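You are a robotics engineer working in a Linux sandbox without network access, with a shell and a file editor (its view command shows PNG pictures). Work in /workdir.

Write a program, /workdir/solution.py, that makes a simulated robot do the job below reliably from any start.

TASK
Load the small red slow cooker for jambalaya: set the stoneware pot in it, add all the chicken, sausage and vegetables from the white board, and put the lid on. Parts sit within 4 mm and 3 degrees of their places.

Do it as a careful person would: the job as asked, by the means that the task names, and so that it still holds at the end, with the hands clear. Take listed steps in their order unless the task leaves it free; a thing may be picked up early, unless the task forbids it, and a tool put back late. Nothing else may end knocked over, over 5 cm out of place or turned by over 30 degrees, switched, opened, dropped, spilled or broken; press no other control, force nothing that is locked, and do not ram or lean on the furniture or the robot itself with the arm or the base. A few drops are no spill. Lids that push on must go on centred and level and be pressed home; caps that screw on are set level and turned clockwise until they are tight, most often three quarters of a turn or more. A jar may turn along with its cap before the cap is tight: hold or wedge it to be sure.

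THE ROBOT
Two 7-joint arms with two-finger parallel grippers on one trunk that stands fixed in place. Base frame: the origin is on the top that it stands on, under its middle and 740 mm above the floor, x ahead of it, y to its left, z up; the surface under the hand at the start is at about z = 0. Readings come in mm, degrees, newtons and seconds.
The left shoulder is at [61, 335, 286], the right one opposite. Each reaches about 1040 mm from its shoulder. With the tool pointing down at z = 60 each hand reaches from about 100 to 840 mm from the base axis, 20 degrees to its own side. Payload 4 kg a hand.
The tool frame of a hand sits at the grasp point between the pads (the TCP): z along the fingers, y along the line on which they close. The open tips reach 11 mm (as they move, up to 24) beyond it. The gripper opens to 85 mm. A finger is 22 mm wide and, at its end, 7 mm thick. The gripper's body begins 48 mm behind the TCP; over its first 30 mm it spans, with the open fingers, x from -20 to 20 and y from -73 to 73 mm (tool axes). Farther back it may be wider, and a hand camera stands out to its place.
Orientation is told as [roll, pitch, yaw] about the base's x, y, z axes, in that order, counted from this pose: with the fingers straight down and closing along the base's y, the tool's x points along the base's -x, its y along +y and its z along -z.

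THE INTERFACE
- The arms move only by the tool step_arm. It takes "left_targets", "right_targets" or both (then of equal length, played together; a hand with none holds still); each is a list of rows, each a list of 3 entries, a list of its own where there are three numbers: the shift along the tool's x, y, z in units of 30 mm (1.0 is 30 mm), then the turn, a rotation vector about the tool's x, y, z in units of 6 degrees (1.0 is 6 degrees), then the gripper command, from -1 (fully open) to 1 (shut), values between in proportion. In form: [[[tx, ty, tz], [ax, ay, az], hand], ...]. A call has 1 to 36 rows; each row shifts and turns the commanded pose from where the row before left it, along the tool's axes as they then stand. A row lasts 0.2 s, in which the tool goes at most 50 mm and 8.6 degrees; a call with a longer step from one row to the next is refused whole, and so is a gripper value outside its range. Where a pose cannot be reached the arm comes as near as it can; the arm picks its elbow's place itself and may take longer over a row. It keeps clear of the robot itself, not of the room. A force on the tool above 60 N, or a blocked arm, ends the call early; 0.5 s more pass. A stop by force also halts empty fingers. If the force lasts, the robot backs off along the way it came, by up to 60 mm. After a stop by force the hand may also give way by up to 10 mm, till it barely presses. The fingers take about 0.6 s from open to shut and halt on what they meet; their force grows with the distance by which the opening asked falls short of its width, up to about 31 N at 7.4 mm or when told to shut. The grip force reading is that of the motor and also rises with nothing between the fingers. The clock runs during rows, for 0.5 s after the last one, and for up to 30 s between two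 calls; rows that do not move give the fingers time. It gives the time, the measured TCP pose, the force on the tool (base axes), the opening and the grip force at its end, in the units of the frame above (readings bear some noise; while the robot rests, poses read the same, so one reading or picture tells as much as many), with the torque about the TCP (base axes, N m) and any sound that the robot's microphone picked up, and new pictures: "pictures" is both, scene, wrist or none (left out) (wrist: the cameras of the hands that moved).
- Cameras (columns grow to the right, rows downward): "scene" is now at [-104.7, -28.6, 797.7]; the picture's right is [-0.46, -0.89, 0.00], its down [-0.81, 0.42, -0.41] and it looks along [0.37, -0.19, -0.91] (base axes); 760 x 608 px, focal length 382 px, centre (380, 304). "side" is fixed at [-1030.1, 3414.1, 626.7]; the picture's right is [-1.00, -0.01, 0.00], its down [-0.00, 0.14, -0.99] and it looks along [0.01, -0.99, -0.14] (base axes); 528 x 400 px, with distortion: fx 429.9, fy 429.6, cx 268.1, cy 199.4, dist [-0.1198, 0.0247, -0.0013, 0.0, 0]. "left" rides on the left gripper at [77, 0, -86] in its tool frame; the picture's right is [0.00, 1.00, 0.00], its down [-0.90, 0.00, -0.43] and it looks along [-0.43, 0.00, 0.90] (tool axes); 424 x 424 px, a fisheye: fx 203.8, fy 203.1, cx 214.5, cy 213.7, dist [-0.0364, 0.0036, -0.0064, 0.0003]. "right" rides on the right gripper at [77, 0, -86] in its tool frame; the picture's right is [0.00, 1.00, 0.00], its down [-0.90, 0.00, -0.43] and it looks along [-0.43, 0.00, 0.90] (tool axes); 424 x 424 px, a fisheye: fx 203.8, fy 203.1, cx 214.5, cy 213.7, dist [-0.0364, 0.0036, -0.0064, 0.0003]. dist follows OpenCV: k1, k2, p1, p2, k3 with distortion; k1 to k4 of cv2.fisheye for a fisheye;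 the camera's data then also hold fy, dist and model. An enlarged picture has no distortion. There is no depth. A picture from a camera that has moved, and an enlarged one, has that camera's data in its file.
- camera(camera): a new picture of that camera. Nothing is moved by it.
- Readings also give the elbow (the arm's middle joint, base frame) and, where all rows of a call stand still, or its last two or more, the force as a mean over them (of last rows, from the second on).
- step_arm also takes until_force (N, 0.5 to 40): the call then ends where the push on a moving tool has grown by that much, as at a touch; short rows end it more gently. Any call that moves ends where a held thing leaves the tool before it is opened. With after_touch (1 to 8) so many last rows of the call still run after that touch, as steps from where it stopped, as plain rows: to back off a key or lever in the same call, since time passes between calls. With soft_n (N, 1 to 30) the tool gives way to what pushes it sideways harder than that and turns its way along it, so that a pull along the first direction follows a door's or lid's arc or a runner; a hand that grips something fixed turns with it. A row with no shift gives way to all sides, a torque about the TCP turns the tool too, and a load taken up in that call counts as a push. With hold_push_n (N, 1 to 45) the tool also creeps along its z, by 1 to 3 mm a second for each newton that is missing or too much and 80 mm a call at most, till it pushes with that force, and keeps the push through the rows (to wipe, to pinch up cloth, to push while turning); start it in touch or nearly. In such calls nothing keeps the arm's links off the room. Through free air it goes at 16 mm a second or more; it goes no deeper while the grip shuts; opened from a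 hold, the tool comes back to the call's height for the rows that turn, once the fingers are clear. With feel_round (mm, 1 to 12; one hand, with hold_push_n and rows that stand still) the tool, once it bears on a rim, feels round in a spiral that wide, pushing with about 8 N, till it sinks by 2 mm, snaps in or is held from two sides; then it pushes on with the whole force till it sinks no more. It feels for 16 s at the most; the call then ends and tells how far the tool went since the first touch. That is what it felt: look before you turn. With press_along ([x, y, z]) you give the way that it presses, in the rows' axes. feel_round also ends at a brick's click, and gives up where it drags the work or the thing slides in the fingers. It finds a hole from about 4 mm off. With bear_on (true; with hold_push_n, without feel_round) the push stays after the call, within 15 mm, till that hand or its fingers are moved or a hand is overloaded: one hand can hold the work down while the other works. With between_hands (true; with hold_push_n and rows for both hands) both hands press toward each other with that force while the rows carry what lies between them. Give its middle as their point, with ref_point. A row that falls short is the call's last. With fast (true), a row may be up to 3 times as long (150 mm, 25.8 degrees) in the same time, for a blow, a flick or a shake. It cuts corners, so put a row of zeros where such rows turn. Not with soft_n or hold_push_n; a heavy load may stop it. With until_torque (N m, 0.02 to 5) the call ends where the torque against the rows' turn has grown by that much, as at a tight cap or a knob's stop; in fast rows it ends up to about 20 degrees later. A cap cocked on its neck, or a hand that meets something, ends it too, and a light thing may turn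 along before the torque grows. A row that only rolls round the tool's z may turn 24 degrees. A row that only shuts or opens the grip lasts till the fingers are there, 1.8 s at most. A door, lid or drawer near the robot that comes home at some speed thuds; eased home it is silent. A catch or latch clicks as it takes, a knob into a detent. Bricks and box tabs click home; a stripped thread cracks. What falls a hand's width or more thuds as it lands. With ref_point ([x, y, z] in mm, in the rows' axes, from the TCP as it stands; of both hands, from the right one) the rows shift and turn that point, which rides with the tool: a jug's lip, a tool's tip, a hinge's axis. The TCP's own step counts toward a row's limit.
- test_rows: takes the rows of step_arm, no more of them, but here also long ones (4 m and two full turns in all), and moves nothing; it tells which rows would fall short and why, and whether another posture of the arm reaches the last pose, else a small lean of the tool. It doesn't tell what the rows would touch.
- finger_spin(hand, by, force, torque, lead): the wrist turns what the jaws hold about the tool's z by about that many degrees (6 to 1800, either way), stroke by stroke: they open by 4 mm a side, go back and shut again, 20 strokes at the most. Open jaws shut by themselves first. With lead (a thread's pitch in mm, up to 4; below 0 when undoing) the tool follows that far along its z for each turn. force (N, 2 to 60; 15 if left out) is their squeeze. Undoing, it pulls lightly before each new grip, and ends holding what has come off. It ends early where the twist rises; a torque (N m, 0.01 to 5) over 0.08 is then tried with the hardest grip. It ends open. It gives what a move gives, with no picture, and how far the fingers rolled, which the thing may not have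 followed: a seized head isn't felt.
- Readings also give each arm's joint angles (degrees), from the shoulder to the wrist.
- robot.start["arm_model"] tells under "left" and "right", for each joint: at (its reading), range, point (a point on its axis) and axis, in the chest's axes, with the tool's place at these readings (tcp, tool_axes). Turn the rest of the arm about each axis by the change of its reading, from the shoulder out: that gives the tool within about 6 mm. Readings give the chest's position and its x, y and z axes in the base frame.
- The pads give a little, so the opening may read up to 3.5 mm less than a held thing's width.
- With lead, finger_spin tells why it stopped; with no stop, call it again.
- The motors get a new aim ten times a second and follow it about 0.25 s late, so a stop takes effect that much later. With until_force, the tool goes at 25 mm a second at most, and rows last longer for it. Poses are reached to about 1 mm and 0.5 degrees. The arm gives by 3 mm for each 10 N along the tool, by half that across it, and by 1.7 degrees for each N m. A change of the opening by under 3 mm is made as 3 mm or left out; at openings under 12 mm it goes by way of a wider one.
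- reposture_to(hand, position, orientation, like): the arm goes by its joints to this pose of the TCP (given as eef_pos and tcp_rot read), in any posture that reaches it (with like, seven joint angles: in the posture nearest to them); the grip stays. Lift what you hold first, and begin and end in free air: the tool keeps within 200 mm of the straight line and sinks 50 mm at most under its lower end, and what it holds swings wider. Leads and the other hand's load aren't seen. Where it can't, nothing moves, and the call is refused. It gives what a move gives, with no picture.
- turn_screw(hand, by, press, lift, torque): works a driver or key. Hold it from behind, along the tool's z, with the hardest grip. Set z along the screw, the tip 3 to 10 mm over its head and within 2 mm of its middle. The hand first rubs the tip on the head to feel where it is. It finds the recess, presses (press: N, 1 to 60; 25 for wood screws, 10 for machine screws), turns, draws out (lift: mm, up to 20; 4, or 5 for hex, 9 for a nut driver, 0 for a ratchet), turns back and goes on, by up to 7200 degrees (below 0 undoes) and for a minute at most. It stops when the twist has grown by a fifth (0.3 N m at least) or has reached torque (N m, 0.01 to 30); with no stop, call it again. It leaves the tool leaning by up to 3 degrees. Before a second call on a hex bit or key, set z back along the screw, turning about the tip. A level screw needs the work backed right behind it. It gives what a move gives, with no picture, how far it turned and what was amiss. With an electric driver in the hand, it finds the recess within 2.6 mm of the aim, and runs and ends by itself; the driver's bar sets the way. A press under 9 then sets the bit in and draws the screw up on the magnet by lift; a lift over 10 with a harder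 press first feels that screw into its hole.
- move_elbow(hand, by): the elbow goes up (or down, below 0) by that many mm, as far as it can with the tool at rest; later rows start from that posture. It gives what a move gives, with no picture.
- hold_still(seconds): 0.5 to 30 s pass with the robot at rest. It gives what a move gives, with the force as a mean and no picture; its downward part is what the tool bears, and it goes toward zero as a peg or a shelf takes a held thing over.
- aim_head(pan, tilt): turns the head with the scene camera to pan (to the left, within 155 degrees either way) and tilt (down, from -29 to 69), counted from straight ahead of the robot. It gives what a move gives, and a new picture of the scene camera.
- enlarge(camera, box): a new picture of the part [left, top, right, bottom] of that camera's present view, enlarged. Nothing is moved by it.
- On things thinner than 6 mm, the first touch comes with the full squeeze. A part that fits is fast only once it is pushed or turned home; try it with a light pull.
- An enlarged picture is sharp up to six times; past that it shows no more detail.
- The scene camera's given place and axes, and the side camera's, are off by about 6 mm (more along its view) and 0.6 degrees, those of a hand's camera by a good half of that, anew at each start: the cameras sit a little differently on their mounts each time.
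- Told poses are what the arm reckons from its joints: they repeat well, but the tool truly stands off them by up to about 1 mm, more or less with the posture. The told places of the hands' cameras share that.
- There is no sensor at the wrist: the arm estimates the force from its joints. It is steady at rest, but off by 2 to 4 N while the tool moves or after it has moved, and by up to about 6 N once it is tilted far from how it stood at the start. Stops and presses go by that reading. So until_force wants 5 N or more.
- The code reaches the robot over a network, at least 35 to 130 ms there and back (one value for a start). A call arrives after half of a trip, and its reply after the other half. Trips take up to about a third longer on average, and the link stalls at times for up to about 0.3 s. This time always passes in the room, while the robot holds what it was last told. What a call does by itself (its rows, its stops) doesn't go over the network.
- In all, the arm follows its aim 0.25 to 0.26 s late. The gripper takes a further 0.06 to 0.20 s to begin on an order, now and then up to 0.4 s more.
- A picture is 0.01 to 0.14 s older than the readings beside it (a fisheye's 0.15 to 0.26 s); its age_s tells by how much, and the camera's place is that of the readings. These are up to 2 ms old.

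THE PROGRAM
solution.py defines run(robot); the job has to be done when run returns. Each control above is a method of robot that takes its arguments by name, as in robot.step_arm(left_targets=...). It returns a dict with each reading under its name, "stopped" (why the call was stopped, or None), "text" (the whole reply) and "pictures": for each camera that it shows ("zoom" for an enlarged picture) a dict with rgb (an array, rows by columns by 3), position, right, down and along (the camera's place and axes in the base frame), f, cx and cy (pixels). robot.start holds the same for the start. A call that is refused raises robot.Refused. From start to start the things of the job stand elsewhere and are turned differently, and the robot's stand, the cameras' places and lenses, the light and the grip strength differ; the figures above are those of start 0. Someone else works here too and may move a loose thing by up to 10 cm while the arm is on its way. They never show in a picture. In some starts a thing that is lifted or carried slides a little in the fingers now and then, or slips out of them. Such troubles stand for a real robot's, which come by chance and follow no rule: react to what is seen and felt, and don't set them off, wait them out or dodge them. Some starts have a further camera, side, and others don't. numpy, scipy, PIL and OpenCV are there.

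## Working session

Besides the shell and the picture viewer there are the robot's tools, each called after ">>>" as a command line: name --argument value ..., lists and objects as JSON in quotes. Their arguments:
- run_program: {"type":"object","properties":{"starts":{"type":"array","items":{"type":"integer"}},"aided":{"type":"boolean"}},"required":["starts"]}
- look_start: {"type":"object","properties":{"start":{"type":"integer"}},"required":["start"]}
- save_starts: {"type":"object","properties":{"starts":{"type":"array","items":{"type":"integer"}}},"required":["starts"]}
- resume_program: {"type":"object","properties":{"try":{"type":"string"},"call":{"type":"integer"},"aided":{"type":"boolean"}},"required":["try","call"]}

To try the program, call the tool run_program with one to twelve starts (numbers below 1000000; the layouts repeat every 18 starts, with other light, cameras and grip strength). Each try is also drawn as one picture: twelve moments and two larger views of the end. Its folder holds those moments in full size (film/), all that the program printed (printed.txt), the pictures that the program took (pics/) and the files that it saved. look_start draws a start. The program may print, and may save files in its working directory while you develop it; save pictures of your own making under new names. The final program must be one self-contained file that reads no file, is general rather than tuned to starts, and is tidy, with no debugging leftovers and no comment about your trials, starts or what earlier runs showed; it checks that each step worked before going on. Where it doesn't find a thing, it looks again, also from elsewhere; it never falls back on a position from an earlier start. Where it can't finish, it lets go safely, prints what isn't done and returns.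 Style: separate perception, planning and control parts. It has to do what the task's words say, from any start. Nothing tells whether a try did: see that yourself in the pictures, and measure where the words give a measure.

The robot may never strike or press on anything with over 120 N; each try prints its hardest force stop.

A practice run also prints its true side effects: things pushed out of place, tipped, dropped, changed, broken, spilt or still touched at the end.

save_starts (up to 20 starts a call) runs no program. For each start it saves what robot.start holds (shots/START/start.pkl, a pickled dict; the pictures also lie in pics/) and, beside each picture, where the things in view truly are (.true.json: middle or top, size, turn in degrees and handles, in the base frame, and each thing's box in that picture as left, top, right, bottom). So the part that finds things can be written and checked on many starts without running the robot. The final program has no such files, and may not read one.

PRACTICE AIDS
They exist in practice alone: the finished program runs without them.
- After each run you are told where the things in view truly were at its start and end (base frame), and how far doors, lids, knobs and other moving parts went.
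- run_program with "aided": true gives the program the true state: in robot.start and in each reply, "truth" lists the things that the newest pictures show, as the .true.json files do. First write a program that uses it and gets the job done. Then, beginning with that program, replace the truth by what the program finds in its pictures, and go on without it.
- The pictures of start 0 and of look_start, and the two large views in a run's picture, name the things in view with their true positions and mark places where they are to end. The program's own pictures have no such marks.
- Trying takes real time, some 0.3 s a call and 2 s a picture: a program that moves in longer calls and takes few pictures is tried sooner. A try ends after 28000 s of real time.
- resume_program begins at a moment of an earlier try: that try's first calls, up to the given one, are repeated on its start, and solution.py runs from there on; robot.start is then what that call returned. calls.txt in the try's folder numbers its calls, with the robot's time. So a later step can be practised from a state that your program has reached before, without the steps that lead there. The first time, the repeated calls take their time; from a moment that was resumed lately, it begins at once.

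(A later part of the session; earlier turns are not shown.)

View /workdir/v/a.png

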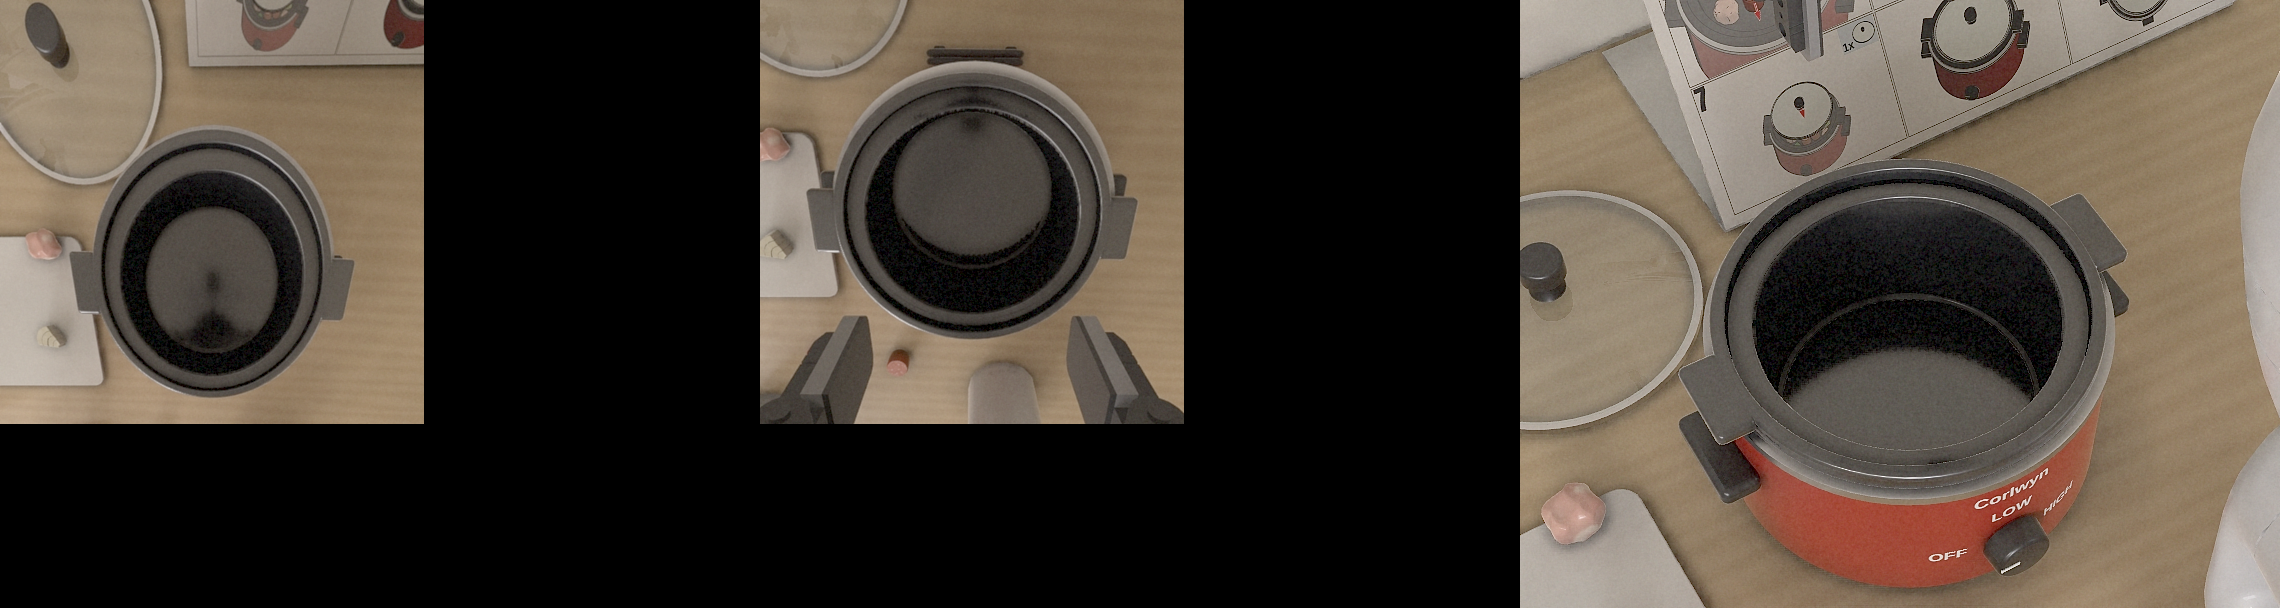

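```bash
cd /workdir && ls && cat src/0_head.py src/2_plan.py src/3_control.py
```

```text
core.py
dbg.py
exp.py
kin.py
mont.py
pics
runs
shots
solution.py
src
start0
summ.py
t1.py
t2.py
tools.py
v
xlib.py
"""Loads the small slow cooker: pot in, food in (in the recipe's order), lid on.

Lengths are millimetres and angles degrees, in the robot's base frame.
The file has four parts: perception, planning, control, and the job itself.
"""
import itertools
from dataclasses import dataclass, field

import cv2
import numpy as np
from scipy import ndimage, optimize
from scipy.spatial.transform import Rotation

# Shapes of the things.
COOKER_R, COOKER_WELL_R, COOKER_TOP = 112.0, 96.0, 118.0
COOKER_HANDLE_R, COOKER_HANDLE_Z = 134.0, 80.0
POT_R, POT_RECESS_R, POT_INNER_R, POT_BODY_R = 108.0, 99.0, 84.5, 90.5
POT_TOP, POT_LEDGE, POT_FLANGE, POT_FLOOR = 96.0, 88.0, 82.0, 6.0
POT_LUG_R, POT_TAPER = 127.0, 0.095
POT_SEAT = COOKER_TOP - POT_FLANGE
LID_R, LID_TOP, KNOB_R = 96.0, 51.0, 12.0
LEAFLET_TOP, LEAFLET_DEPTH = 265.0, 140.0

# The robot.
SIDES = ("left", "right")
TOOL_DOWN = np.diag([-1.0, 1.0, -1.0])
CAMERA_AT = np.array([77.0, 0.0, -86.0])
FULL_OPENING = 85.0
UP = np.array([0.0, 0.0, 1.0])


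class Failure(Exception):
    """A step could not be done."""


def unit(vector):
    vector = np.asarray(vector, float)
    return vector / np.linalg.norm(vector, axis=-1, keepdims=True)


def heading(angle):
    """Level unit vector(s) at an angle from the x axis."""
    a = np.radians(angle)
    return np.stack([np.cos(a), np.sin(a), np.zeros_like(a)], -1)


def bearing(vector):
    return np.degrees(np.arctan2(vector[1], vector[0]))


def wrap(angle, period=360.0):
    return (angle + period / 2) % period - period / 2


def turn(axis, angle):
    return Rotation.from_rotvec(unit(axis) * angle, degrees=True).as_matrix()


def at_height(place, z):
    return np.array([place[0], place[1], z], float)


def level_distance(a, b):
    return float(np.hypot(a[0] - b[0], a[1] - b[1]))


@dataclass
class Pose:
    p: np.ndarray
    R: np.ndarray

    def shifted(self, by):
        return Pose(self.p + by, self.R)

    def turned(self, about, rotation):
        return Pose(about + rotation @ (self.p - about), rotation @ self.R)

    def gap(self, other):
        """Distance and angle to another pose."""
        angle = Rotation.from_matrix(other.R @ self.R.T).magnitude()
        return np.linalg.norm(other.p - self.p), np.degrees(angle)

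    def toward(self, other, share):
        spin = Rotation.from_matrix(other.R @ self.R.T).as_rotvec()
        return Pose(self.p + share * (other.p - self.p),
                    Rotation.from_rotvec(share * spin).as_matrix() @ self.R)


# ---------------------------------------------------------------------------
# Planning
# ---------------------------------------------------------------------------

def tip_reach(opening):
    """How far the finger tips stand beyond the TCP."""
    return 24.0 - 57.0 + np.sqrt(57.0 ** 2 - (opening / 2 - 6.2) ** 2)


def hand_balls(opening):
    """Balls (x, y, z, radius) in the tool frame: the fingers, and the rest of the hand."""
    half, tip = opening / 2, tip_reach(opening)
    fingers = [(x, s * (half + out), tip - back, r)
               for s in (-1, 1) for x in (-6.5, 6.5)
               for out, back, r in ((3.5, 4.5, 4.5), (4, 14, 5), (5, 25, 6), (7, 36, 7.5))]
    body = [(0, s * y, z, r) for s in (-1, 1)
            for y, z, r in ((half + 13, tip - 50, 15), (38 + 0.42 * half, -58, 18), (42, -82, 21))]
    body += [(0, 0, -72, 26), (0, 0, -102, 38), (0, 0, -135, 42), (78, 0, -97, 21), (52, 0, -103, 13)]
    body += [(58, y, -150, 22) for y in (-28, 0, 28)]
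    return np.array(fingers, float), np.array(body, float)


def spin_z(angles):
    c, s, o = np.cos(angles), np.sin(angles), np.zeros_like(angles)
    return np.stack([c, -s, o, s, c, o, o, o, o + 1], -1).reshape(-1, 3, 3)


def spin_y(angles):
    c, s, o = np.cos(angles), np.sin(angles), np.zeros_like(angles)
    return np.stack([c, o, s, o, o + 1, o, -s, o, c], -1).reshape(-1, 3, 3)


class Kinematics:
    """One arm's geometry. All methods work on many postures at once."""

    # Inside these joint ranges the arm follows rows with the least joint motion.
    LOW = np.array([-150.0, -105, -150, 14, -150, -106, -150])
    HIGH = np.array([150.0, 105, 150, 139, 150, 106, 150])
    LINK_R = 46.0

    def __init__(self, start, side):
        model = start["arm_model"][side]
        chest, origin = np.array(start["chest axes"]).T, np.array(start["chest position"])
        self.at = np.array(model["at"])
        self.points = np.array(model["point"]) @ chest.T + origin
        self.axes = unit(np.array(model["axis"]) @ chest.T)
        self.tcp = chest @ np.array(model["tcp"]) + origin
        self.tool = Rotation.from_matrix(chest @ np.array(model["tool_axes"]).T).as_matrix()
        self.skew = np.array([np.cross(np.eye(3), a) for a in self.axes])
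        tcp, tool, points, axes = (v[0] for v in self.forward(np.zeros((1, 7))))
        self.shoulder = at_height(points[0], points[1, 2])
        self.upper, self.fore = points[3, 2] - points[1, 2], points[5, 2] - points[3, 2]
        self.hand = tcp[2] - points[5, 2]
        across = unit(axes[1] * [1, 1, 0])
        self.frame = np.stack([np.cross(across, UP), across, UP], 1)
        self.signs = np.sign([a @ (across if i % 2 else UP) for i, a in enumerate(axes)])
        self.tool_at_zero = self.frame.T @ tool

    def forward(self, q):
        """TCP, tool axes, and a point and the axis of each joint."""
        angle = np.radians(q - self.at)[:, :, None, None]
        spins = np.eye(3) + np.sin(angle) * self.skew + (1 - np.cos(angle)) * (self.skew @ self.skew)
        R, t = np.tile(np.eye(3), (len(q), 1, 1)), np.zeros((len(q), 3))
        points, axes = [], []
        for i in range(7):
            points.append(R @ self.points[i] + t)
            axes.append(R @ self.axes[i])
            R = R @ spins[:, i]
            t = points[-1] - R @ self.points[i]
        return R @ self.tcp + t, R @ self.tool, np.stack(points, 1), np.stack(axes, 1)

    def pose(self, q):
        p, R, _, _ = self.forward(q[None])
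        return Pose(p[0], R[0])

    def settle(self, q, p, R, rounds):
        """Least joint motion from q to the poses; also tells which were reached."""
        for _ in range(rounds + 1):
            now, axes_now, points, axes = self.forward(q)
            error = np.concatenate([(p - now) / 1000, np.cross(axes_now, R, axis=1).sum(2) / 2], 1)
            J = np.concatenate([np.cross(axes, now[:, None] - points) / 1000, axes], 2)
            gain = np.linalg.solve(J.transpose(0, 2, 1) @ J + 1e-5 * np.eye(6), error[..., None])
            q = q + np.clip(np.degrees(J @ gain)[..., 0], -20, 20)
        return q, np.abs(error).max(1) < 2e-3

    def within(self, q):
        return np.all((q >= self.LOW) & (q <= self.HIGH), -1)

    def postures(self, poses, rolls=(-50, -25, 0, 25, 50)):
        """Elbow-up postures for the poses, and for each the index of its pose."""
        index = np.repeat(np.arange(len(poses)), len(rolls))
        p, R = np.array([a.p for a in poses])[index], np.array([a.R for a in poses])[index]
        wrist = (p - self.hand * R[:, :, 2] - self.shoulder) @ self.frame
        bend = ((wrist ** 2).sum(1) - self.upper ** 2 - self.fore ** 2) / (2 * self.upper * self.fore)
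        t4 = np.arccos(np.clip(bend, -1, 1)) * self.signs[3]
        t3 = np.radians(np.tile(rolls, len(poses)).astype(float))
        lower = np.stack([np.sin(t4) * np.cos(t3), np.sin(t4) * np.sin(t3), np.cos(t4)], 1) * self.fore
        out = np.hypot(wrist[:, 0], wrist[:, 1]) * self.signs[3]
        skew = np.arcsin(np.clip(lower[:, 1] / out, -1, 1))
        t1 = np.arctan2(wrist[:, 1] / out, wrist[:, 0] / out) - skew
        t2 = np.arctan2(out * np.cos(skew), wrist[:, 2]) - np.arctan2(lower[:, 0], lower[:, 2] + self.upper)
        forearm = self.frame @ spin_z(t1) @ spin_y(t2) @ spin_z(t3) @ spin_y(t4)
        W = forearm.transpose(0, 2, 1) @ R @ self.tool_at_zero.T
        s = self.signs[5]
        t6 = s * np.arccos(np.clip(W[:, 2, 2], -1, 1))
        t5, t7 = np.arctan2(s * W[:, 1, 2], s * W[:, 0, 2]), np.arctan2(s * W[:, 2, 1], -s * W[:, 2, 0])
        q = wrap(np.degrees(np.stack([t1, t2, t3, t4, t5, t6, t7], 1)) * self.signs)
        q, reached = self.settle(q, p, R, 3)
        good = reached & self.within(q)
        return q[good], index[good]

    def balls(self, q, opening):
        """Balls of the fingers, of the rest of the hand, and of the arm's links."""
        p, R, points, _ = self.forward(q)
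        parts = []
        for local in hand_balls(opening):
            centres = p[:, None] + local[:, :3] @ R.transpose(0, 2, 1)
            parts.append(np.concatenate([centres, np.broadcast_to(local[:, 3:], (len(q), len(local), 1))], 2))
        chain = (points[:, 1], points[:, 3], points[:, 5], p - 175 * R[:, :, 2])
        links = [a + (b - a) * s for a, b, n in zip(chain, chain[1:], (8, 7, 3)) for s in np.arange(1, n + 1) / n]
        radii = np.full((len(q), len(links), 1), self.LINK_R)
        radii[:, (6, 7, 8, 14)] += 12
        return parts + [np.concatenate([np.stack(links, 1), radii], 2)]

    def column(self):
        """Balls of the fixed part, from the table to the shoulder."""
        return np.array([(*self.shoulder[:2], z, 50.0) for z in np.linspace(20, self.shoulder[2], 7)])


def ring_distance(points, centre, inner, outer, top):
    """Distance of points to an upright tube that stands on the table."""
    r = np.hypot(points[..., 0] - centre[0], points[..., 1] - centre[1])
    side = np.maximum(r - outer, inner - r) if inner else r - outer
    above = points[..., 2] - top
    return np.hypot(np.maximum(side, 0), np.maximum(above, 0)) + np.minimum(np.maximum(side, above), 0)


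def ball_distance(points, balls):
    flat = points.reshape(-1, 3)
    squares = (flat ** 2).sum(1)[:, None] - 2 * flat @ balls[:, :3].T + (balls[:, :3] ** 2).sum(1)
    return (np.sqrt(np.maximum(squares, 0)) - balls[:, 3]).min(1).reshape(points.shape[:-1])


MAST = np.array([(0, 0, 15, 54), (0, 0, 55, 48)]
                + [(x, y, 108, 24) for x in range(-100, 70, 20) for y in (-9, 9)]
                + [(-0.2 * z + 20, 0, z, 32) for z in range(130, 700, 35)] + [(-105, 0, 780, 90)], float)


@dataclass
class Obstacles:
    """What the arms must keep off, as simple solids."""
    back_wall: float
    side_wall: float
    leaflets: list = field(default_factory=list)
    tubes: list = field(default_factory=list)
    balls: list = field(default_factory=list)

    def distance(self, points):
        x, y, z = np.moveaxis(points, -1, 0)
        nearest = np.minimum(self.back_wall - x, y - self.side_wall)
        slant = np.hypot(LEAFLET_TOP, LEAFLET_DEPTH)
        for a, b in self.leaflets:
            along = unit(b - a)
            s = (x - a[0]) * along[0] + (y - a[1]) * along[1]
            behind = (x - a[0]) * along[1] - (y - a[1]) * along[0]
            face = np.maximum((z * LEAFLET_DEPTH - behind * LEAFLET_TOP) / slant, z - LEAFLET_TOP)
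            beside = np.maximum(-s, s - np.linalg.norm(b - a))
            nearest = np.minimum(nearest, np.maximum(face, beside))
        for tube in self.tubes:
            nearest = np.minimum(nearest, ring_distance(points, *tube))
        return np.minimum(nearest, ball_distance(points, np.vstack([MAST, *self.balls])))


class Planner:
    """Finds postures and paths for one arm among obstacles."""

    # Room that the links want more than the hand does.
    LINK_MARGIN = 12.0

    def __init__(self, kinematics, obstacles, opening):
        self.kin, self.obstacles, self.opening = kinematics, obstacles, opening

    def room(self, q, fingers=True):
        """Least free space around the arm in each posture."""
        tips, hand, links = self.kin.balls(q, self.opening)
        body = np.concatenate([hand, links + [0, 0, 0, self.LINK_MARGIN]], 1)
        free = np.minimum(self.obstacles.distance(body[..., :3]), body[..., 2] - 20) - body[..., 3]
        outer = np.concatenate([hand, links[:, -4:]], 1)
        own = ball_distance(outer[..., :3], self.kin.column()) - outer[..., 3] - self.LINK_MARGIN
        folded = np.linalg.norm(hand[:, :, None, :3] - links[:, None, :5, :3], axis=3).min(2) - hand[..., 3]
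        least = np.min([free.min(1), own.min(1), folded.min(1) - self.kin.LINK_R - self.LINK_MARGIN], 0)
        if fingers:
            least = np.minimum(least, (self.obstacles.distance(tips[..., :3]) - tips[..., 3]).min(1))
        return least

    def follow(self, q, routes, fingers=True):
        """Foresees how postures follow straight rows through their routes of poses.

        Returns the last postures and the least room on the way (-inf where out of reach).
        """
        least = self.room(q, fingers)
        p, R, _, _ = self.kin.forward(q)
        for poses in zip(*routes):
            shift = np.array([a.p for a in poses]) - p
            spin = Rotation.from_matrix(np.array([a.R for a in poses]) @ R.transpose(0, 2, 1)).as_rotvec()
            steps = int(np.ceil(max(np.linalg.norm(shift, axis=1).max() / 25,
                                    np.linalg.norm(spin, axis=1).max() / 0.12, 1)))
            part = Rotation.from_rotvec(spin / steps).as_matrix()
            for _ in range(steps):
                p, R = p + shift / steps, part @ R
                before = q
                q, reached = self.kin.settle(q, p, R, 2)
                sound = reached & self.kin.within(q) & (np.abs(q - before).max(1) < 25)
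                least = np.where(sound, np.minimum(least, self.room(q, fingers)), -np.inf)
        return q, least

    def sweep_room(self, a, b, lowest):
        """Least room on the straight joint path from a to b; the TCP has to stay above lowest."""
        q = np.linspace(a, b, int(np.abs(b - a).max() / 2.5) + 2)
        if self.kin.forward(q)[0][:, 2].min() < lowest:
            return -np.inf
        return self.room(q).min()

    def path(self, start, goal, wanted=20.0):
        """Postures that lead from start to goal by straight joint paths, or None."""
        ends = np.array([start, goal])
        needed = min(wanted, self.room(ends).min() - 3)
        lowest = min(self.kin.forward(ends)[0][:, 2].min() - 15, 120)

        def clear(a, b):
            return self.sweep_room(a, b, lowest) >= needed

        if clear(start, goal):
            return [goal]
        random = np.random.default_rng(0)
        for spread in (12, 25, 45):
            share = random.uniform(0, 1, (400, 1))
            vias = start + share * (goal - start) + random.normal(0, spread, (400, 7))
            vias = np.clip(vias, self.kin.LOW, self.kin.HIGH)
            vias = vias[(self.room(vias) > needed + 10) & (self.kin.forward(vias)[0][:, 2] > lowest + 30)]
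            vias = vias[np.argsort(np.linalg.norm(vias - start, axis=1) + np.linalg.norm(vias - goal, axis=1))][:60]
            firsts, lasts = [], []
            for via in vias:
                first, last = clear(start, via), clear(via, goal)
                if first and last:
                    return [via, goal]
                firsts += [via] * first
                lasts += [via] * last
            for a, b in itertools.product(firsts[:8], lasts[:8]):
                if clear(a, b):
                    return [a, b, goal]
        return None


def rim_grip(centre, azimuth, lean, flip):
    """Tool pose that pinches the pot's rim with the outer finger tip under the flange, on the wall."""
    out, s, c = heading(azimuth), np.sin(np.radians(lean)), np.cos(np.radians(lean))
    along, across = -s * out - c * UP, c * out - s * UP
    flange = (POT_R - 0.6) * out + (POT_FLANGE + 0.6) * UP
    inner = max((POT_INNER_R * out + POT_LEDGE * UP, POT_RECESS_R * out + POT_TOP * UP), key=lambda v: -v @ across)
    width = (flange - inner) @ across
    depth = (POT_R - 0.6 - POT_BODY_R) / (s - POT_TAPER * c)
    tcp = flange + (depth - tip_reach(width)) * along - width / 2 * across
    y = across * flip
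    return Pose(centre + tcp, np.stack([np.cross(y, along), y, along], 1)), width


# ---------------------------------------------------------------------------
# Control
# ---------------------------------------------------------------------------

class Link:
    """Calls the robot and keeps its latest readings."""

    def __init__(self, robot):
        self.robot, self.latest = robot, robot.start

    def call(self, control, **arguments):
        reply = getattr(self.robot, control)(**arguments)
        if "left_eef_pos" in reply:
            self.latest = reply
        return reply


class Arm:
    """Moves one arm and its gripper, and keeps track of the commanded pose."""

    MAX_ROWS = 36

    def __init__(self, link, side):
        self.link, self.side = link, side
        self.kin = Kinematics(link.robot.start, side)
        self.aim, self.opening = self.pose, FULL_OPENING

    def reading(self, name):
        return np.array(self.link.latest[f"{self.side}_{name}"], float)

    @property
    def pose(self):
        R = Rotation.from_euler("xyz", self.reading("tcp_rot"), degrees=True).as_matrix()
        return Pose(self.reading("eef_pos"), R @ TOOL_DOWN)

    @property
    def q(self):
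        return self.reading("joint angles")

    @property
    def width(self):
        return float(self.reading("gripper_width"))

    def row(self, start, end, opening):
        spin = Rotation.from_matrix(start.R.T @ end.R).as_rotvec(degrees=True)
        return [(start.R.T @ (end.p - start.p) / 30).tolist(), (spin / 6).tolist(),
                float(np.clip(1 - 2 * opening / FULL_OPENING, -1, 1))]

    def play(self, poses, openings, **options):
        """One row per pose. Returns why the arm stopped early, or None."""
        for first in range(0, len(poses), self.MAX_ROWS):
            part = slice(first, first + self.MAX_ROWS)
            rows = [self.row(*step) for step in zip([self.aim] + poses[part], poses[part], openings[part])]
            reply = self.link.call("step_arm", **{f"{self.side}_targets": rows}, **options)
            self.opening = openings[part][-1]
            trouble = reply["stopped"] or ("out of reach" if "out of reach" in reply["text"] else None)
            self.aim = self.pose if trouble else poses[part][-1]
            if trouble:
                return trouble
        return None

    def move(self, *route, speed=150.0, spin=30.0, opening=None, rest=0, **options):
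        """Straight rows through the route's poses, eased in and out (mm and degrees a second)."""
        poses, last = [], self.aim
        for goal in route:
            distance, angle = last.gap(goal)
            count = int(np.ceil(5 * max(distance / speed, angle / spin, 0.01)))
            steps = np.ones(count) if count < 2 else np.r_[0.5, np.ones(count - 1), 0.5]
            poses += [last.toward(goal, share) for share in np.cumsum(steps) / steps.sum()]
            last = goal
        poses += [last] * rest
        return self.play(poses, [self.opening if opening is None else opening] * len(poses), **options)

    def grip(self, opening, rest=2):
        self.play([self.aim] * rest, [opening] * rest)
        return self.width

    def force(self):
        """Mean force on the tool at rest."""
        self.link.call("hold_still", seconds=0.5)
        return self.reading("force")

    def travel(self, path):
        """Goes by the joints through the postures. Returns why the arm stopped early, or None."""
        for goal in path:
            start = self.q
            legs = int(np.ceil(np.abs(goal - start).max() / 45 + 1e-6))
            for q in np.linspace(start, goal, legs + 1)[1:]:
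                pose = self.kin.pose(q)
                angles = Rotation.from_matrix(pose.R @ TOOL_DOWN).as_euler("xyz", degrees=True)
                try:
                    reply = self.link.call("reposture_to", hand=self.side, position=pose.p.tolist(),
                                           orientation=angles.tolist(), like=q.tolist())
                except self.link.robot.Refused as refusal:
                    return str(refusal)
                self.aim = self.pose if reply["stopped"] else pose
                if reply["stopped"]:
                    return reply["stopped"]
        return None
```

```bash
cd /workdir && cat dbg.py tools.py mont.py summ.py; cat exp.py; cat runs/006_start5/solution.py | tail -120
```

```text
np.set_printoptions(precision=1,suppress=True,linewidth=200)
STD=('time_s','left_','right_','chest','head pan','stops so')
def extra(r): return ' | '.join(l for l in r['text'].split('\n') if not l.startswith(STD) and 'joints allow' not in l)
def show(a,tag=''):
    r=a.link.latest;h=a.side
    print(tag,h[0],r['time_s'],r[h+'_eef_pos'],r[h+'_tcp_rot'],'aimerr',np.round(a.aim.gap(a.pose),2),'F',r[h+'_force'],'M',r[h+'_moment'],'w',r[h+'_gripper_width'],r[h+'_grasp_force'],'q',r[h+'_joint angles'],extra(r))
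def truth(r,name):
    t=r['truth'];t=t['things'] if isinstance(t,dict) else t
    return [a for a in t if name in a['name']]
def snap(link,h,P,half):
    if h=='scene': c=link.robot.start['pictures']['scene']
    else:
        p=np.array(link.latest[h+'_eef_pos']);R=Rotation.from_euler('xyz',link.latest[h+'_tcp_rot'],degrees=True).as_matrix()@TOOL_DOWN
        c=dict(position=p+R@[77,0,-86.],right=R@[0,1,0.],down=R@[-.903,0,-.43],along=R@[-.43,0,.903],cx=214,cy=214,f=204,model='fisheye',rgb=np.zeros((424,424)))
    d=np.array(P,float)-c['position'];x,y,z=d@c['right'],d@c['down'],d@c['along'];r=np.hypot(x,y)+1e-9;t=np.arctan2(r,z)
    if c.get('model')=='fisheye': u,v=c['cx']+c['f']*t*(1-.036*t*t)*x/r,c['cy']+c['f']*t*(1-.036*t*t)*y/r
    else: u,v=c['cx']+c['f']*x/z,c['cy']+c['f']*y/z
    H,W=c['rgb'].shape[:2];u=np.clip(u,half,W-half);v=np.clip(v,half,H-half)
    return link.robot.enlarge(camera=h,box=[int(u-half),int(v-half),int(u+half),int(v+half)])
def down(yaw): return turn(UP,yaw)@TOOL_DOWN
def resumed(robot,s):
    import pickle
    S=pickle.load(open(f'/workdir/shots/{s}/start.pkl','rb'))
    print('resume keys',[k for k in robot.start if k in('arm_model','pictures','chest axes')], list(robot.start.get('pictures',{})))
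    robot.start.setdefault('arm_model',S['arm_model'])
    if 'scene' not in robot.start.get('pictures',{}): robot.start['pictures']=S['pictures']
def potp(r,tag='',name='pot'):
    for t in truth(r,name): print('     ',tag,t['name'],t['centre'],t.get('yaw'),t.get('tilt'),t.get('handles'))
import json,cv2,numpy as np,pickle,glob
def load(path):
    d=json.load(open(path.replace('.png','.json')))
    d={k:(np.array(v) if isinstance(v,list) else v) for k,v in d.items()}
    d['rgb']=cv2.imread(path)[:,:,::-1].copy()
    return d
def project(c,P):
    P=np.asarray(P,float)-c['position']
    x=P@c['right'];y=P@c['down'];z=P@c['along']
    if c.get('model')=='fisheye':
        r=np.hypot(x,y)+1e-9;t=np.arctan2(r,z);k=c['dist']
        td=t*(1+k[0]*t**2+k[1]*t**4+k[2]*t**6+k[3]*t**8)
        td=np.where(t>1.3,9,td)
        return np.stack([c['cx']+c['f']*td*x/r,c['cy']+c['fy']*td*y/r],-1)
    return np.stack([c['cx']+c['f']*x/z,c['cy']+c.get('fy',c['f'])*y/z],-1)
def ray(c,uv):
    uv=np.asarray(uv,float)
    x=(uv[...,0]-c['cx'])/c['f'];y=(uv[...,1]-c['cy'])/c.get('fy',c['f'])
    if c.get('model')=='fisheye':
        td=np.hypot(x,y)+1e-12;t=td.copy();k=c['dist']
        for _ in range(20): t=td/(1+k[0]*t**2+k[1]*t**4+k[2]*t**6+k[3]*t**8)
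        x,y,z=x/td*np.sin(t),y/td*np.sin(t),np.cos(t)
    else: z=np.ones_like(x)
    d=x[...,None]*c['right']+y[...,None]*c['down']+z[...,None]*c['along']
    return d/np.linalg.norm(d,axis=-1,keepdims=True)
def onplane(c,uv,z):
    d=ray(c,uv); return c['position']+d*((z-c['position'][2])/d[...,2])[...,None]
def ortho(c,x0,x1,y0,y1,z,res=1.,grid=0,gain=1):
    xs=np.arange(x1,x0,-res);ys=np.arange(y1,y0,-res)
    X,Y=np.meshgrid(xs,ys,indexing='ij')
    uv=project(c,np.stack([X,Y,np.full_like(X,z)],-1)).astype(np.float32)
    im=cv2.remap(c['rgb'],uv[...,0],uv[...,1],cv2.INTER_CUBIC)
    im=np.clip(im*float(gain),0,255).astype(np.uint8)
    if grid:
        for x in range(int(np.ceil(x0/grid)*grid),int(x1),grid):
            r=int((x1-x)/res); im[r-1:r,::4]=(255,255,0); cv2.putText(im,str(x),(0,r),0,.35,(255,255,0))
        for y in range(int(np.ceil(y0/grid)*grid),int(y1),grid):
            r=int((y1-y)/res); im[::4,r-1:r]=(255,255,0); cv2.putText(im,str(y),(r,10),0,.35,(255,255,0))
    return im
def save(n,im): cv2.imwrite(n,np.ascontiguousarray(im[:,:,::-1]))
import sys,cv2,numpy as np,os
out=sys.argv[1]; cols=int(sys.argv[2]); sc=float(sys.argv[3]); G=float(os.environ.get('G',1))
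ims=[cv2.imread(f) for f in sys.argv[4:]]
ims=[cv2.resize(i,None,fx=sc,fy=sc,interpolation=cv2.INTER_CUBIC if sc>1 else cv2.INTER_AREA) for i in ims]
ims=[(255*(i/255.)**(1/G)).astype(np.uint8) for i in ims]
h=max(i.shape[0] for i in ims); w=max(i.shape[1] for i in ims)
rows=(len(ims)+cols-1)//cols
M=np.zeros((rows*h,cols*w,3),np.uint8)
for k,i in enumerate(ims):
    r,c=divmod(k,cols); M[r*h:r*h+i.shape[0],c*w:c*w+i.shape[1]]=i
    if os.environ.get('L'): cv2.putText(M,'/'.join(sys.argv[4+k].replace('/pics','').split('/')[-2:])[:-4],(c*w+3,r*h+12),0,.4,(0,255,255))
cv2.imwrite(out,M)
import json,glob,pickle,sys
for s in map(int,sys.argv[1:]):
    things={}
    for f in sorted(glob.glob(f'shots/{s}/pics/*.true.json')):
        for t in json.load(open(f))['things']:
            things[(t['name'],tuple(t.get('centre',t.get('top',[]))))]=t
    st=pickle.load(open(f'shots/{s}/start.pkl','rb'))
    print('=== start',s,'L',st['left_eef_pos'],'R',st['right_eef_pos'],'head',st.get('head pan, tilt'),list(st['pictures']),st['pictures']['scene']['position'], st['chest position'] if 'chest position' in st else None)
    food=[]
    for (n,c),t in sorted(things.items()):
        if 'size' not in t: print('   ??',t); continue
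        if n.split()[-1] in('piece','chunk','wedge'):
            food.append(f"{n[:3]}({c[0]:.0f},{c[1]:.0f},{c[2]:.0f}{' t%d'%t['tilt'] if t['tilt'] else ''})")
        else: print('   ',n,[int(x) for x in c],[int(x) for x in t['size']],t['yaw'],t['tilt'])
    print('   ',len(food),' '.join(food))
def run(robot):
    resumed(robot,5)
    link=Link(robot);L,R=Arm(link,'left'),Arm(link,'right');R.opening=0
    k=np.array([362,-290,0.]);az=238;lean=40
    R.aim=rim_grip(k+UP*(POT_SEAT+25+90),az,lean,1)[0];show(R)
    k=np.array([346,-290,0.])
    R.move(R.aim.shifted(np.array([-18,2,0])),R.aim.shifted(np.array([-18,2,-80])),speed=60);show(R,'low');potp(link.call('camera',camera='right'))
    print(R.move(R.aim.shifted(-UP*30),speed=10,until_force=8));show(R,'touch');potp(link.call('camera',camera='right'))
    R.move(R.aim.shifted(UP*3),speed=10);show(R,'back');
    out=heading(az);ax=np.cross(out,UP)
    piv=R.aim.p+R.aim.R[:,2]*24
    for i in range(3):
        R.move(R.aim.turned(piv,turn(ax,2.5)),spin=4,rest=2);show(R,'tilt');potp(link.call('camera',camera='right'))
    across=R.aim.R[:,1]
    R.move(R.aim.shifted(-across*6),opening=33,speed=10,rest=2);show(R,'open');potp(link.call('camera',camera='right'))
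    for i in range(5):
        R.move(R.aim.shifted(out*5),speed=10);show(R,'out');potp(link.call('camera',camera='right'))
    R.move(R.aim.shifted(-R.aim.R[:,2]*60),speed=60);show(R,'away');potp(link.call('camera',camera='right'))
    # lug pinch, push about
    g=Pose(k+heading(270)*106+UP*(POT_SEAT+100),down(180))
    R.move(R.aim.shifted(UP*60),g.shifted(UP*100),opening=65);show(R,'above')
    R.move(g,speed=60);R.grip(0,3);show(R,'lug')
    for d in ([0,7,0],[0,-7,0],[0,0,0]):
        R.move(g.shifted(np.array(d)),speed=10,rest=2);show(R,'push');r=link.call('camera',camera='right');potp(r);potp(r,name='slow')
    for a in (4,-4,0):
        R.move(g.turned(k,turn(UP,a)),speed=10,rest=2);show(R,'turn');r=link.call('camera',camera='right');potp(r);potp(r,name='slow')
    R.grip(65);R.move(g.shifted(UP*100));r=link.call('camera',camera='right');potp(r);potp(r,name='slow')
    R.move(Pose(k+[77-154,0,330],down(180)));snap(link,'right',k+UP*130,90)
    R.move(Pose(k+[77-154+100,0,330],down(180)));snap(link,'right',k+UP*130,90)
    snap(link,'scene',k+UP*130,64)
        for first in range(0, len(poses), self.MAX_ROWS):
            part = slice(first, first + self.MAX_ROWS)
            rows = [self.row(*step) for step in zip([self.aim] + poses[part], poses[part], openings[part])]
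            reply = self.link.call("step_arm", **{f"{self.side}_targets": rows}, **options)
            self.opening = openings[part][-1]
            trouble = reply["stopped"] or ("out of reach" if "out of reach" in reply["text"] else None)
            self.aim = self.pose if trouble else poses[part][-1]
            if trouble:
                return trouble
        return None

    def move(self, *route, speed=150.0, spin=30.0, opening=None, rest=0, **options):
        """Straight rows through the route's poses, eased in and out (mm and degrees a second)."""
        poses, last = [], self.aim
        for goal in route:
            distance, angle = last.gap(goal)
            count = int(np.ceil(5 * max(distance / speed, angle / spin, 0.01)))
            steps = np.ones(count) if count < 2 else np.r_[0.5, np.ones(count - 1), 0.5]
            poses += [last.toward(goal, share) for share in np.cumsum(steps) / steps.sum()]
            last = goal
        poses += [last] * rest
        return self.play(poses, [self.opening if opening is None else opening] * len(poses), **options)

    def grip(self, opening, rest=2):
        self.play([self.aim] * rest, [opening] * rest)
        return self.width

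    def force(self):
        """Mean force on the tool at rest."""
        self.link.call("hold_still", seconds=0.5)
        return self.reading("force")

    def travel(self, path):
        """Goes by the joints through the postures. Returns why the arm stopped early, or None."""
        for goal in path:
            start = self.q
            legs = int(np.ceil(np.abs(goal - start).max() / 45 + 1e-6))
            for q in np.linspace(start, goal, legs + 1)[1:]:
                pose = self.kin.pose(q)
                angles = Rotation.from_matrix(pose.R @ TOOL_DOWN).as_euler("xyz", degrees=True)
                try:
                    reply = self.link.call("reposture_to", hand=self.side, position=pose.p.tolist(),
                                           orientation=angles.tolist(), like=q.tolist())
                except self.link.robot.Refused as refusal:
                    return str(refusal)
                self.aim = self.pose if reply["stopped"] else pose
                if reply["stopped"]:
                    return reply["stopped"]
        return None


np.set_printoptions(precision=1,suppress=True,linewidth=200)
STD=('time_s','left_','right_','chest','head pan','stops so')
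def extra(r): return ' | '.join(l for l in r['text'].split('\n') if not l.startswith(STD) and 'joints allow' not in l)
def show(a,tag=''):
    r=a.link.latest;h=a.side
    print(tag,h[0],r['time_s'],r[h+'_eef_pos'],r[h+'_tcp_rot'],'aimerr',np.round(a.aim.gap(a.pose),2),'F',r[h+'_force'],'M',r[h+'_moment'],'w',r[h+'_gripper_width'],r[h+'_grasp_force'],'q',r[h+'_joint angles'],extra(r))
def truth(r,name):
    t=r['truth'];t=t['things'] if isinstance(t,dict) else t
    return [a for a in t if name in a['name']]
def snap(link,h,P,half):
    if h=='scene': c=link.robot.start['pictures']['scene']
    else:
        p=np.array(link.latest[h+'_eef_pos']);R=Rotation.from_euler('xyz',link.latest[h+'_tcp_rot'],degrees=True).as_matrix()@TOOL_DOWN
        c=dict(position=p+R@[77,0,-86.],right=R@[0,1,0.],down=R@[-.903,0,-.43],along=R@[-.43,0,.903],cx=214,cy=214,f=204,model='fisheye',rgb=np.zeros((424,424)))
    d=np.array(P,float)-c['position'];x,y,z=d@c['right'],d@c['down'],d@c['along'];r=np.hypot(x,y)+1e-9;t=np.arctan2(r,z)
    if c.get('model')=='fisheye': u,v=c['cx']+c['f']*t*(1-.036*t*t)*x/r,c['cy']+c['f']*t*(1-.036*t*t)*y/r
    else: u,v=c['cx']+c['f']*x/z,c['cy']+c['f']*y/z
    H,W=c['rgb'].shape[:2];u=np.clip(u,half,W-half);v=np.clip(v,half,H-half)
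    return link.robot.enlarge(camera=h,box=[int(u-half),int(v-half),int(u+half),int(v+half)])
def down(yaw): return turn(UP,yaw)@TOOL_DOWN
import time
def goto(arm,other,obst,pose=None,q=None):
    ob=Obstacles(obst.back_wall,obst.side_wall,obst.leaflets,obst.tubes,[other.kin.column(),arm.kin.column()[:1]*[1,1,1,0]]+[b[0] for b in other.kin.balls(other.q[None],other.opening)])
    pl=Planner(arm.kin,ob,arm.opening)
    if q is None:
        qs,_=arm.kin.postures([pose]);rm=pl.room(qs)
        q=qs[np.argmax(np.minimum(rm,40)-.05*np.abs(qs-arm.q).max(1)-.2*np.abs(qs[:,2]))]
    path=pl.path(arm.q,q);t=arm.link.latest['time_s'];d=np.abs(q-arm.q).max()
    print('path',len(path),'travel',arm.travel(path),'dq',d,'dt',arm.link.latest['time_s']-t,'qerr',arm.q-q);show(arm,'goto')
def run(robot):
    link=Link(robot);L,R=Arm(link,'left'),Arm(link,'right')
    c=np.array([315,-614,0.]);yaw=31;k=np.array([362,-290,0.]);kyaw=90
    leaf=[(np.array([546,-686.]),np.array([546,-266.])),(np.array([546,-25.]),np.array([546,395.]))]
    ob=Obstacles(745,-748,leaf,[(k,0,COOKER_R+5,COOKER_TOP),(k,0,COOKER_HANDLE_R,COOKER_HANDLE_Z)])
    goto(L,R,ob,Pose(np.array([330,250,330.]),down(180)))
    lean=40;t0=time.time()
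    routes=[];meta=[]
    for rel in list(range(28,153,8))+list(range(208,333,8)):
        for flip in(-1,1):
            g,w=rim_grip(c,yaw+rel,lean,flip)
            for dy in (wrap(kyaw-yaw,180),wrap(kyaw-yaw,180)-180*np.sign(wrap(kyaw-yaw,180))):
                put=rim_grip(k+UP*(POT_SEAT+25),yaw+rel+dy,lean,flip)[0]
                up=g.shifted(UP*150);ov=put.shifted(UP*90)
                mid=rim_grip((c+k)/2+UP*150,yaw+rel+dy/2,lean,flip)[0]
                routes.append([g.shifted(-70*g.R[:,2]),g,up,mid,ov,put]);meta.append((rel,flip,dy,w))
    pl=Planner(R.kin,ob,45)
    qs,ix=R.kin.postures([r[0] for r in routes])
    qe,room=pl.follow(qs,[routes[i][1:] for i in ix],fingers=False)
    print('plan',time.time()-t0,len(qs))
    for j in np.argsort(-room)[:10]: print(meta[ix[j]],room[j].round(),qs[j],qe[j])
    j=np.argmax(room);rt=routes[ix[j]];rel,flip,dy,w=meta[ix[j]]
    R.grip(50)
    goto(R,L,ob,q=qs[j])
    snap(link,'right',c+96*UP,130)
    R.move(rt[1],speed=60);show(R,'at')
    R.grip(0,4);show(R,'shut');print(R.force())
    r=snap(link,'right',rt[1].p,50);print(truth(r,'pot'))
    for dz in(8,25):
        R.move(rt[1].shifted(UP*dz),speed=20,rest=2);show(R,'lift')
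        r=snap(link,'right',rt[1].p+UP*dz,50);print(truth(r,'pot'))
    for i in range(2):
        link.call('hold_still',seconds=4);show(R,'hold')
        r=link.call('camera',camera='right');print(truth(r,'pot'))
    R.move(rt[2],speed=60);show(R,'up')
    r=snap(link,'scene',c+200*UP,80);print(truth(r,'pot'))
    R.move(rt[3],rt[4],speed=80,spin=15,rest=2);show(R,'over')
    r=link.call('camera',camera='right');print(truth(r,'pot'))
    r=snap(link,'scene',k+170*UP,80)
    r=snap(link,'scene',R.pose.p,40)
```

```bash
cd /workdir && python summ.py 0 5 16 17 && L=1 python mont.py v/a.png 4 1 shots/{0,1,2,3,4,5}/pics/000_{left,right}.png; ls shots/0/pics
```

```text
=== start 0 L [345.2, 149.7, 384.8] R [490.4, -233.9, 322.1] head [-27.3, 65.7] ['scene', 'right', 'left', 'side'] [-104.7  -28.6  797.7] [0.1, -0.1, 285.9]
    black stoneware pot [286, -476, 48] [254, 216, 96] -84.0 0
    jambalaya leaflet [561, -405, 133] [420, 193, 265] -86.0 0
    small glass lid [504, -46, 26] [192, 192, 51] -95.0 0
    small red slow cooker [306, -190, 59] [268, 240, 118] -90.0 0
    white cutting board [256, 98, 4] [250, 190, 8] -90.0 0
    11 bel(221,131,17) cel(49,135,9) cel(84,42,9) chi(307,1,20) chi(333,53,20) oni(420,147,10) sau(151,111,17 t24) sau(244,178,20) sau(390,207,12) tom(240,5,18) tom(336,107,18)
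=== start 5 L [458.1, -33.3, 386.2] R [353.7, -292.6, 385.3] head [-30.6, 61.8] ['scene', 'right', 'left', 'side'] [-102.   -34.3  802.2] [0.1, -0.1, 285.8]
    black stoneware pot [315, -614, 48] [254, 216, 96] 31.0 0
   ?? {'name': 'small cooker dial', 'centre': [226.0, -289.0, 49.0], 'moves': 'turns', 'axis': [1.0, -0.01, 0.0], 'pivot': [233.0, -289.0, 49.0], 'now': 0.0, 'shut_open': [0.0, 180.0]}
    small glass lid [548, -142, 26] [192, 192, 51] -95.0 0
    small red slow cooker [354, -290, 59] [268, 240, 118] -90.0 0
    white cutting board [306, -2, 4] [250, 190, 8] -90.0 0
    11 bel(233,154,14 t16) cel(351,103,17) cel(471,21,9) chi(57,84,12) chi(391,-87,20) oni(282,-71,18) sau(52,-83,12) sau(114,-192,12) sau(444,96,12) tom(126,-92,10) tom(221,86,18)
=== start 16 L [371.2, 448.3, 337.2] R [376.1, -14.9, 286.5] head None ['scene', 'right', 'left', 'side'] [ 514.4 2116.2 1432.3] [0.2, -0.1, 285.8]
    black stoneware pot [343, -413, 48] [254, 216, 96] 168.0 0
    cooked shrimp [359, 409, 16] [56, 36, 16] -10.0 0
   ?? {'name': 'small cooker dial', 'centre': [356.0, -87.0, 49.0], 'moves': 'turns', 'axis': [-0.99, -0.12, 0.0], 'pivot': [348.0, -88.0, 49.0], 'now': 0.0, 'shut_open': [0.0, 180.0]}
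    small glass lid [542, 59, 26] [192, 192, 51] -82.0 0
    small red slow cooker [228, -102, 59] [268, 240, 118] 97.0 0
    11 bel(446,-210,9) cel(223,284,17) cel(234,78,17) chi(121,135,12) chi(254,338,16 t17) oni(474,236,10) sau(89,217,12) sau(283,96,20) sau(307,330,16 t21) tom(421,216,15 t21) tom(483,310,10)
=== start 17 L [540.8, -50.1, 298.1] R [387.8, -559.0, 336.2] head None ['scene', 'right', 'left', 'side'] [-674.1 2002.4 1362.4] [-0.1, 0.1, 285.9]
    black stoneware pot [304, -911, 48] [254, 216, 96] 144.0 0
    cooked shrimp [449, -91, 16] [56, 36, 16] -5.0 0
    shrimp platter leaflet [642, -115, 133] [420, 193, 265] -90.0 0
    small glass lid [604, -450, 26] [192, 192, 51] -81.0 0
    small red slow cooker [234, -592, 59] [268, 240, 118] -171.0 0
    11 bel(159,-156,9) cel(192,-321,13 t18) cel(463,-298,9) chi(298,-335,20) chi(375,-219,20) oni(451,-615,10) sau(123,-222,12) sau(262,-209,20) sau(387,-337,20) tom(261,-407,18) tom(442,-194,10)
000_left.json
000_left.png
000_left.true.json
000_right.json
000_right.png
000_right.true.json
000_scene.json
000_scene.png
000_scene.true.json
000_side.json
000_side.png
000_side.true.json
```

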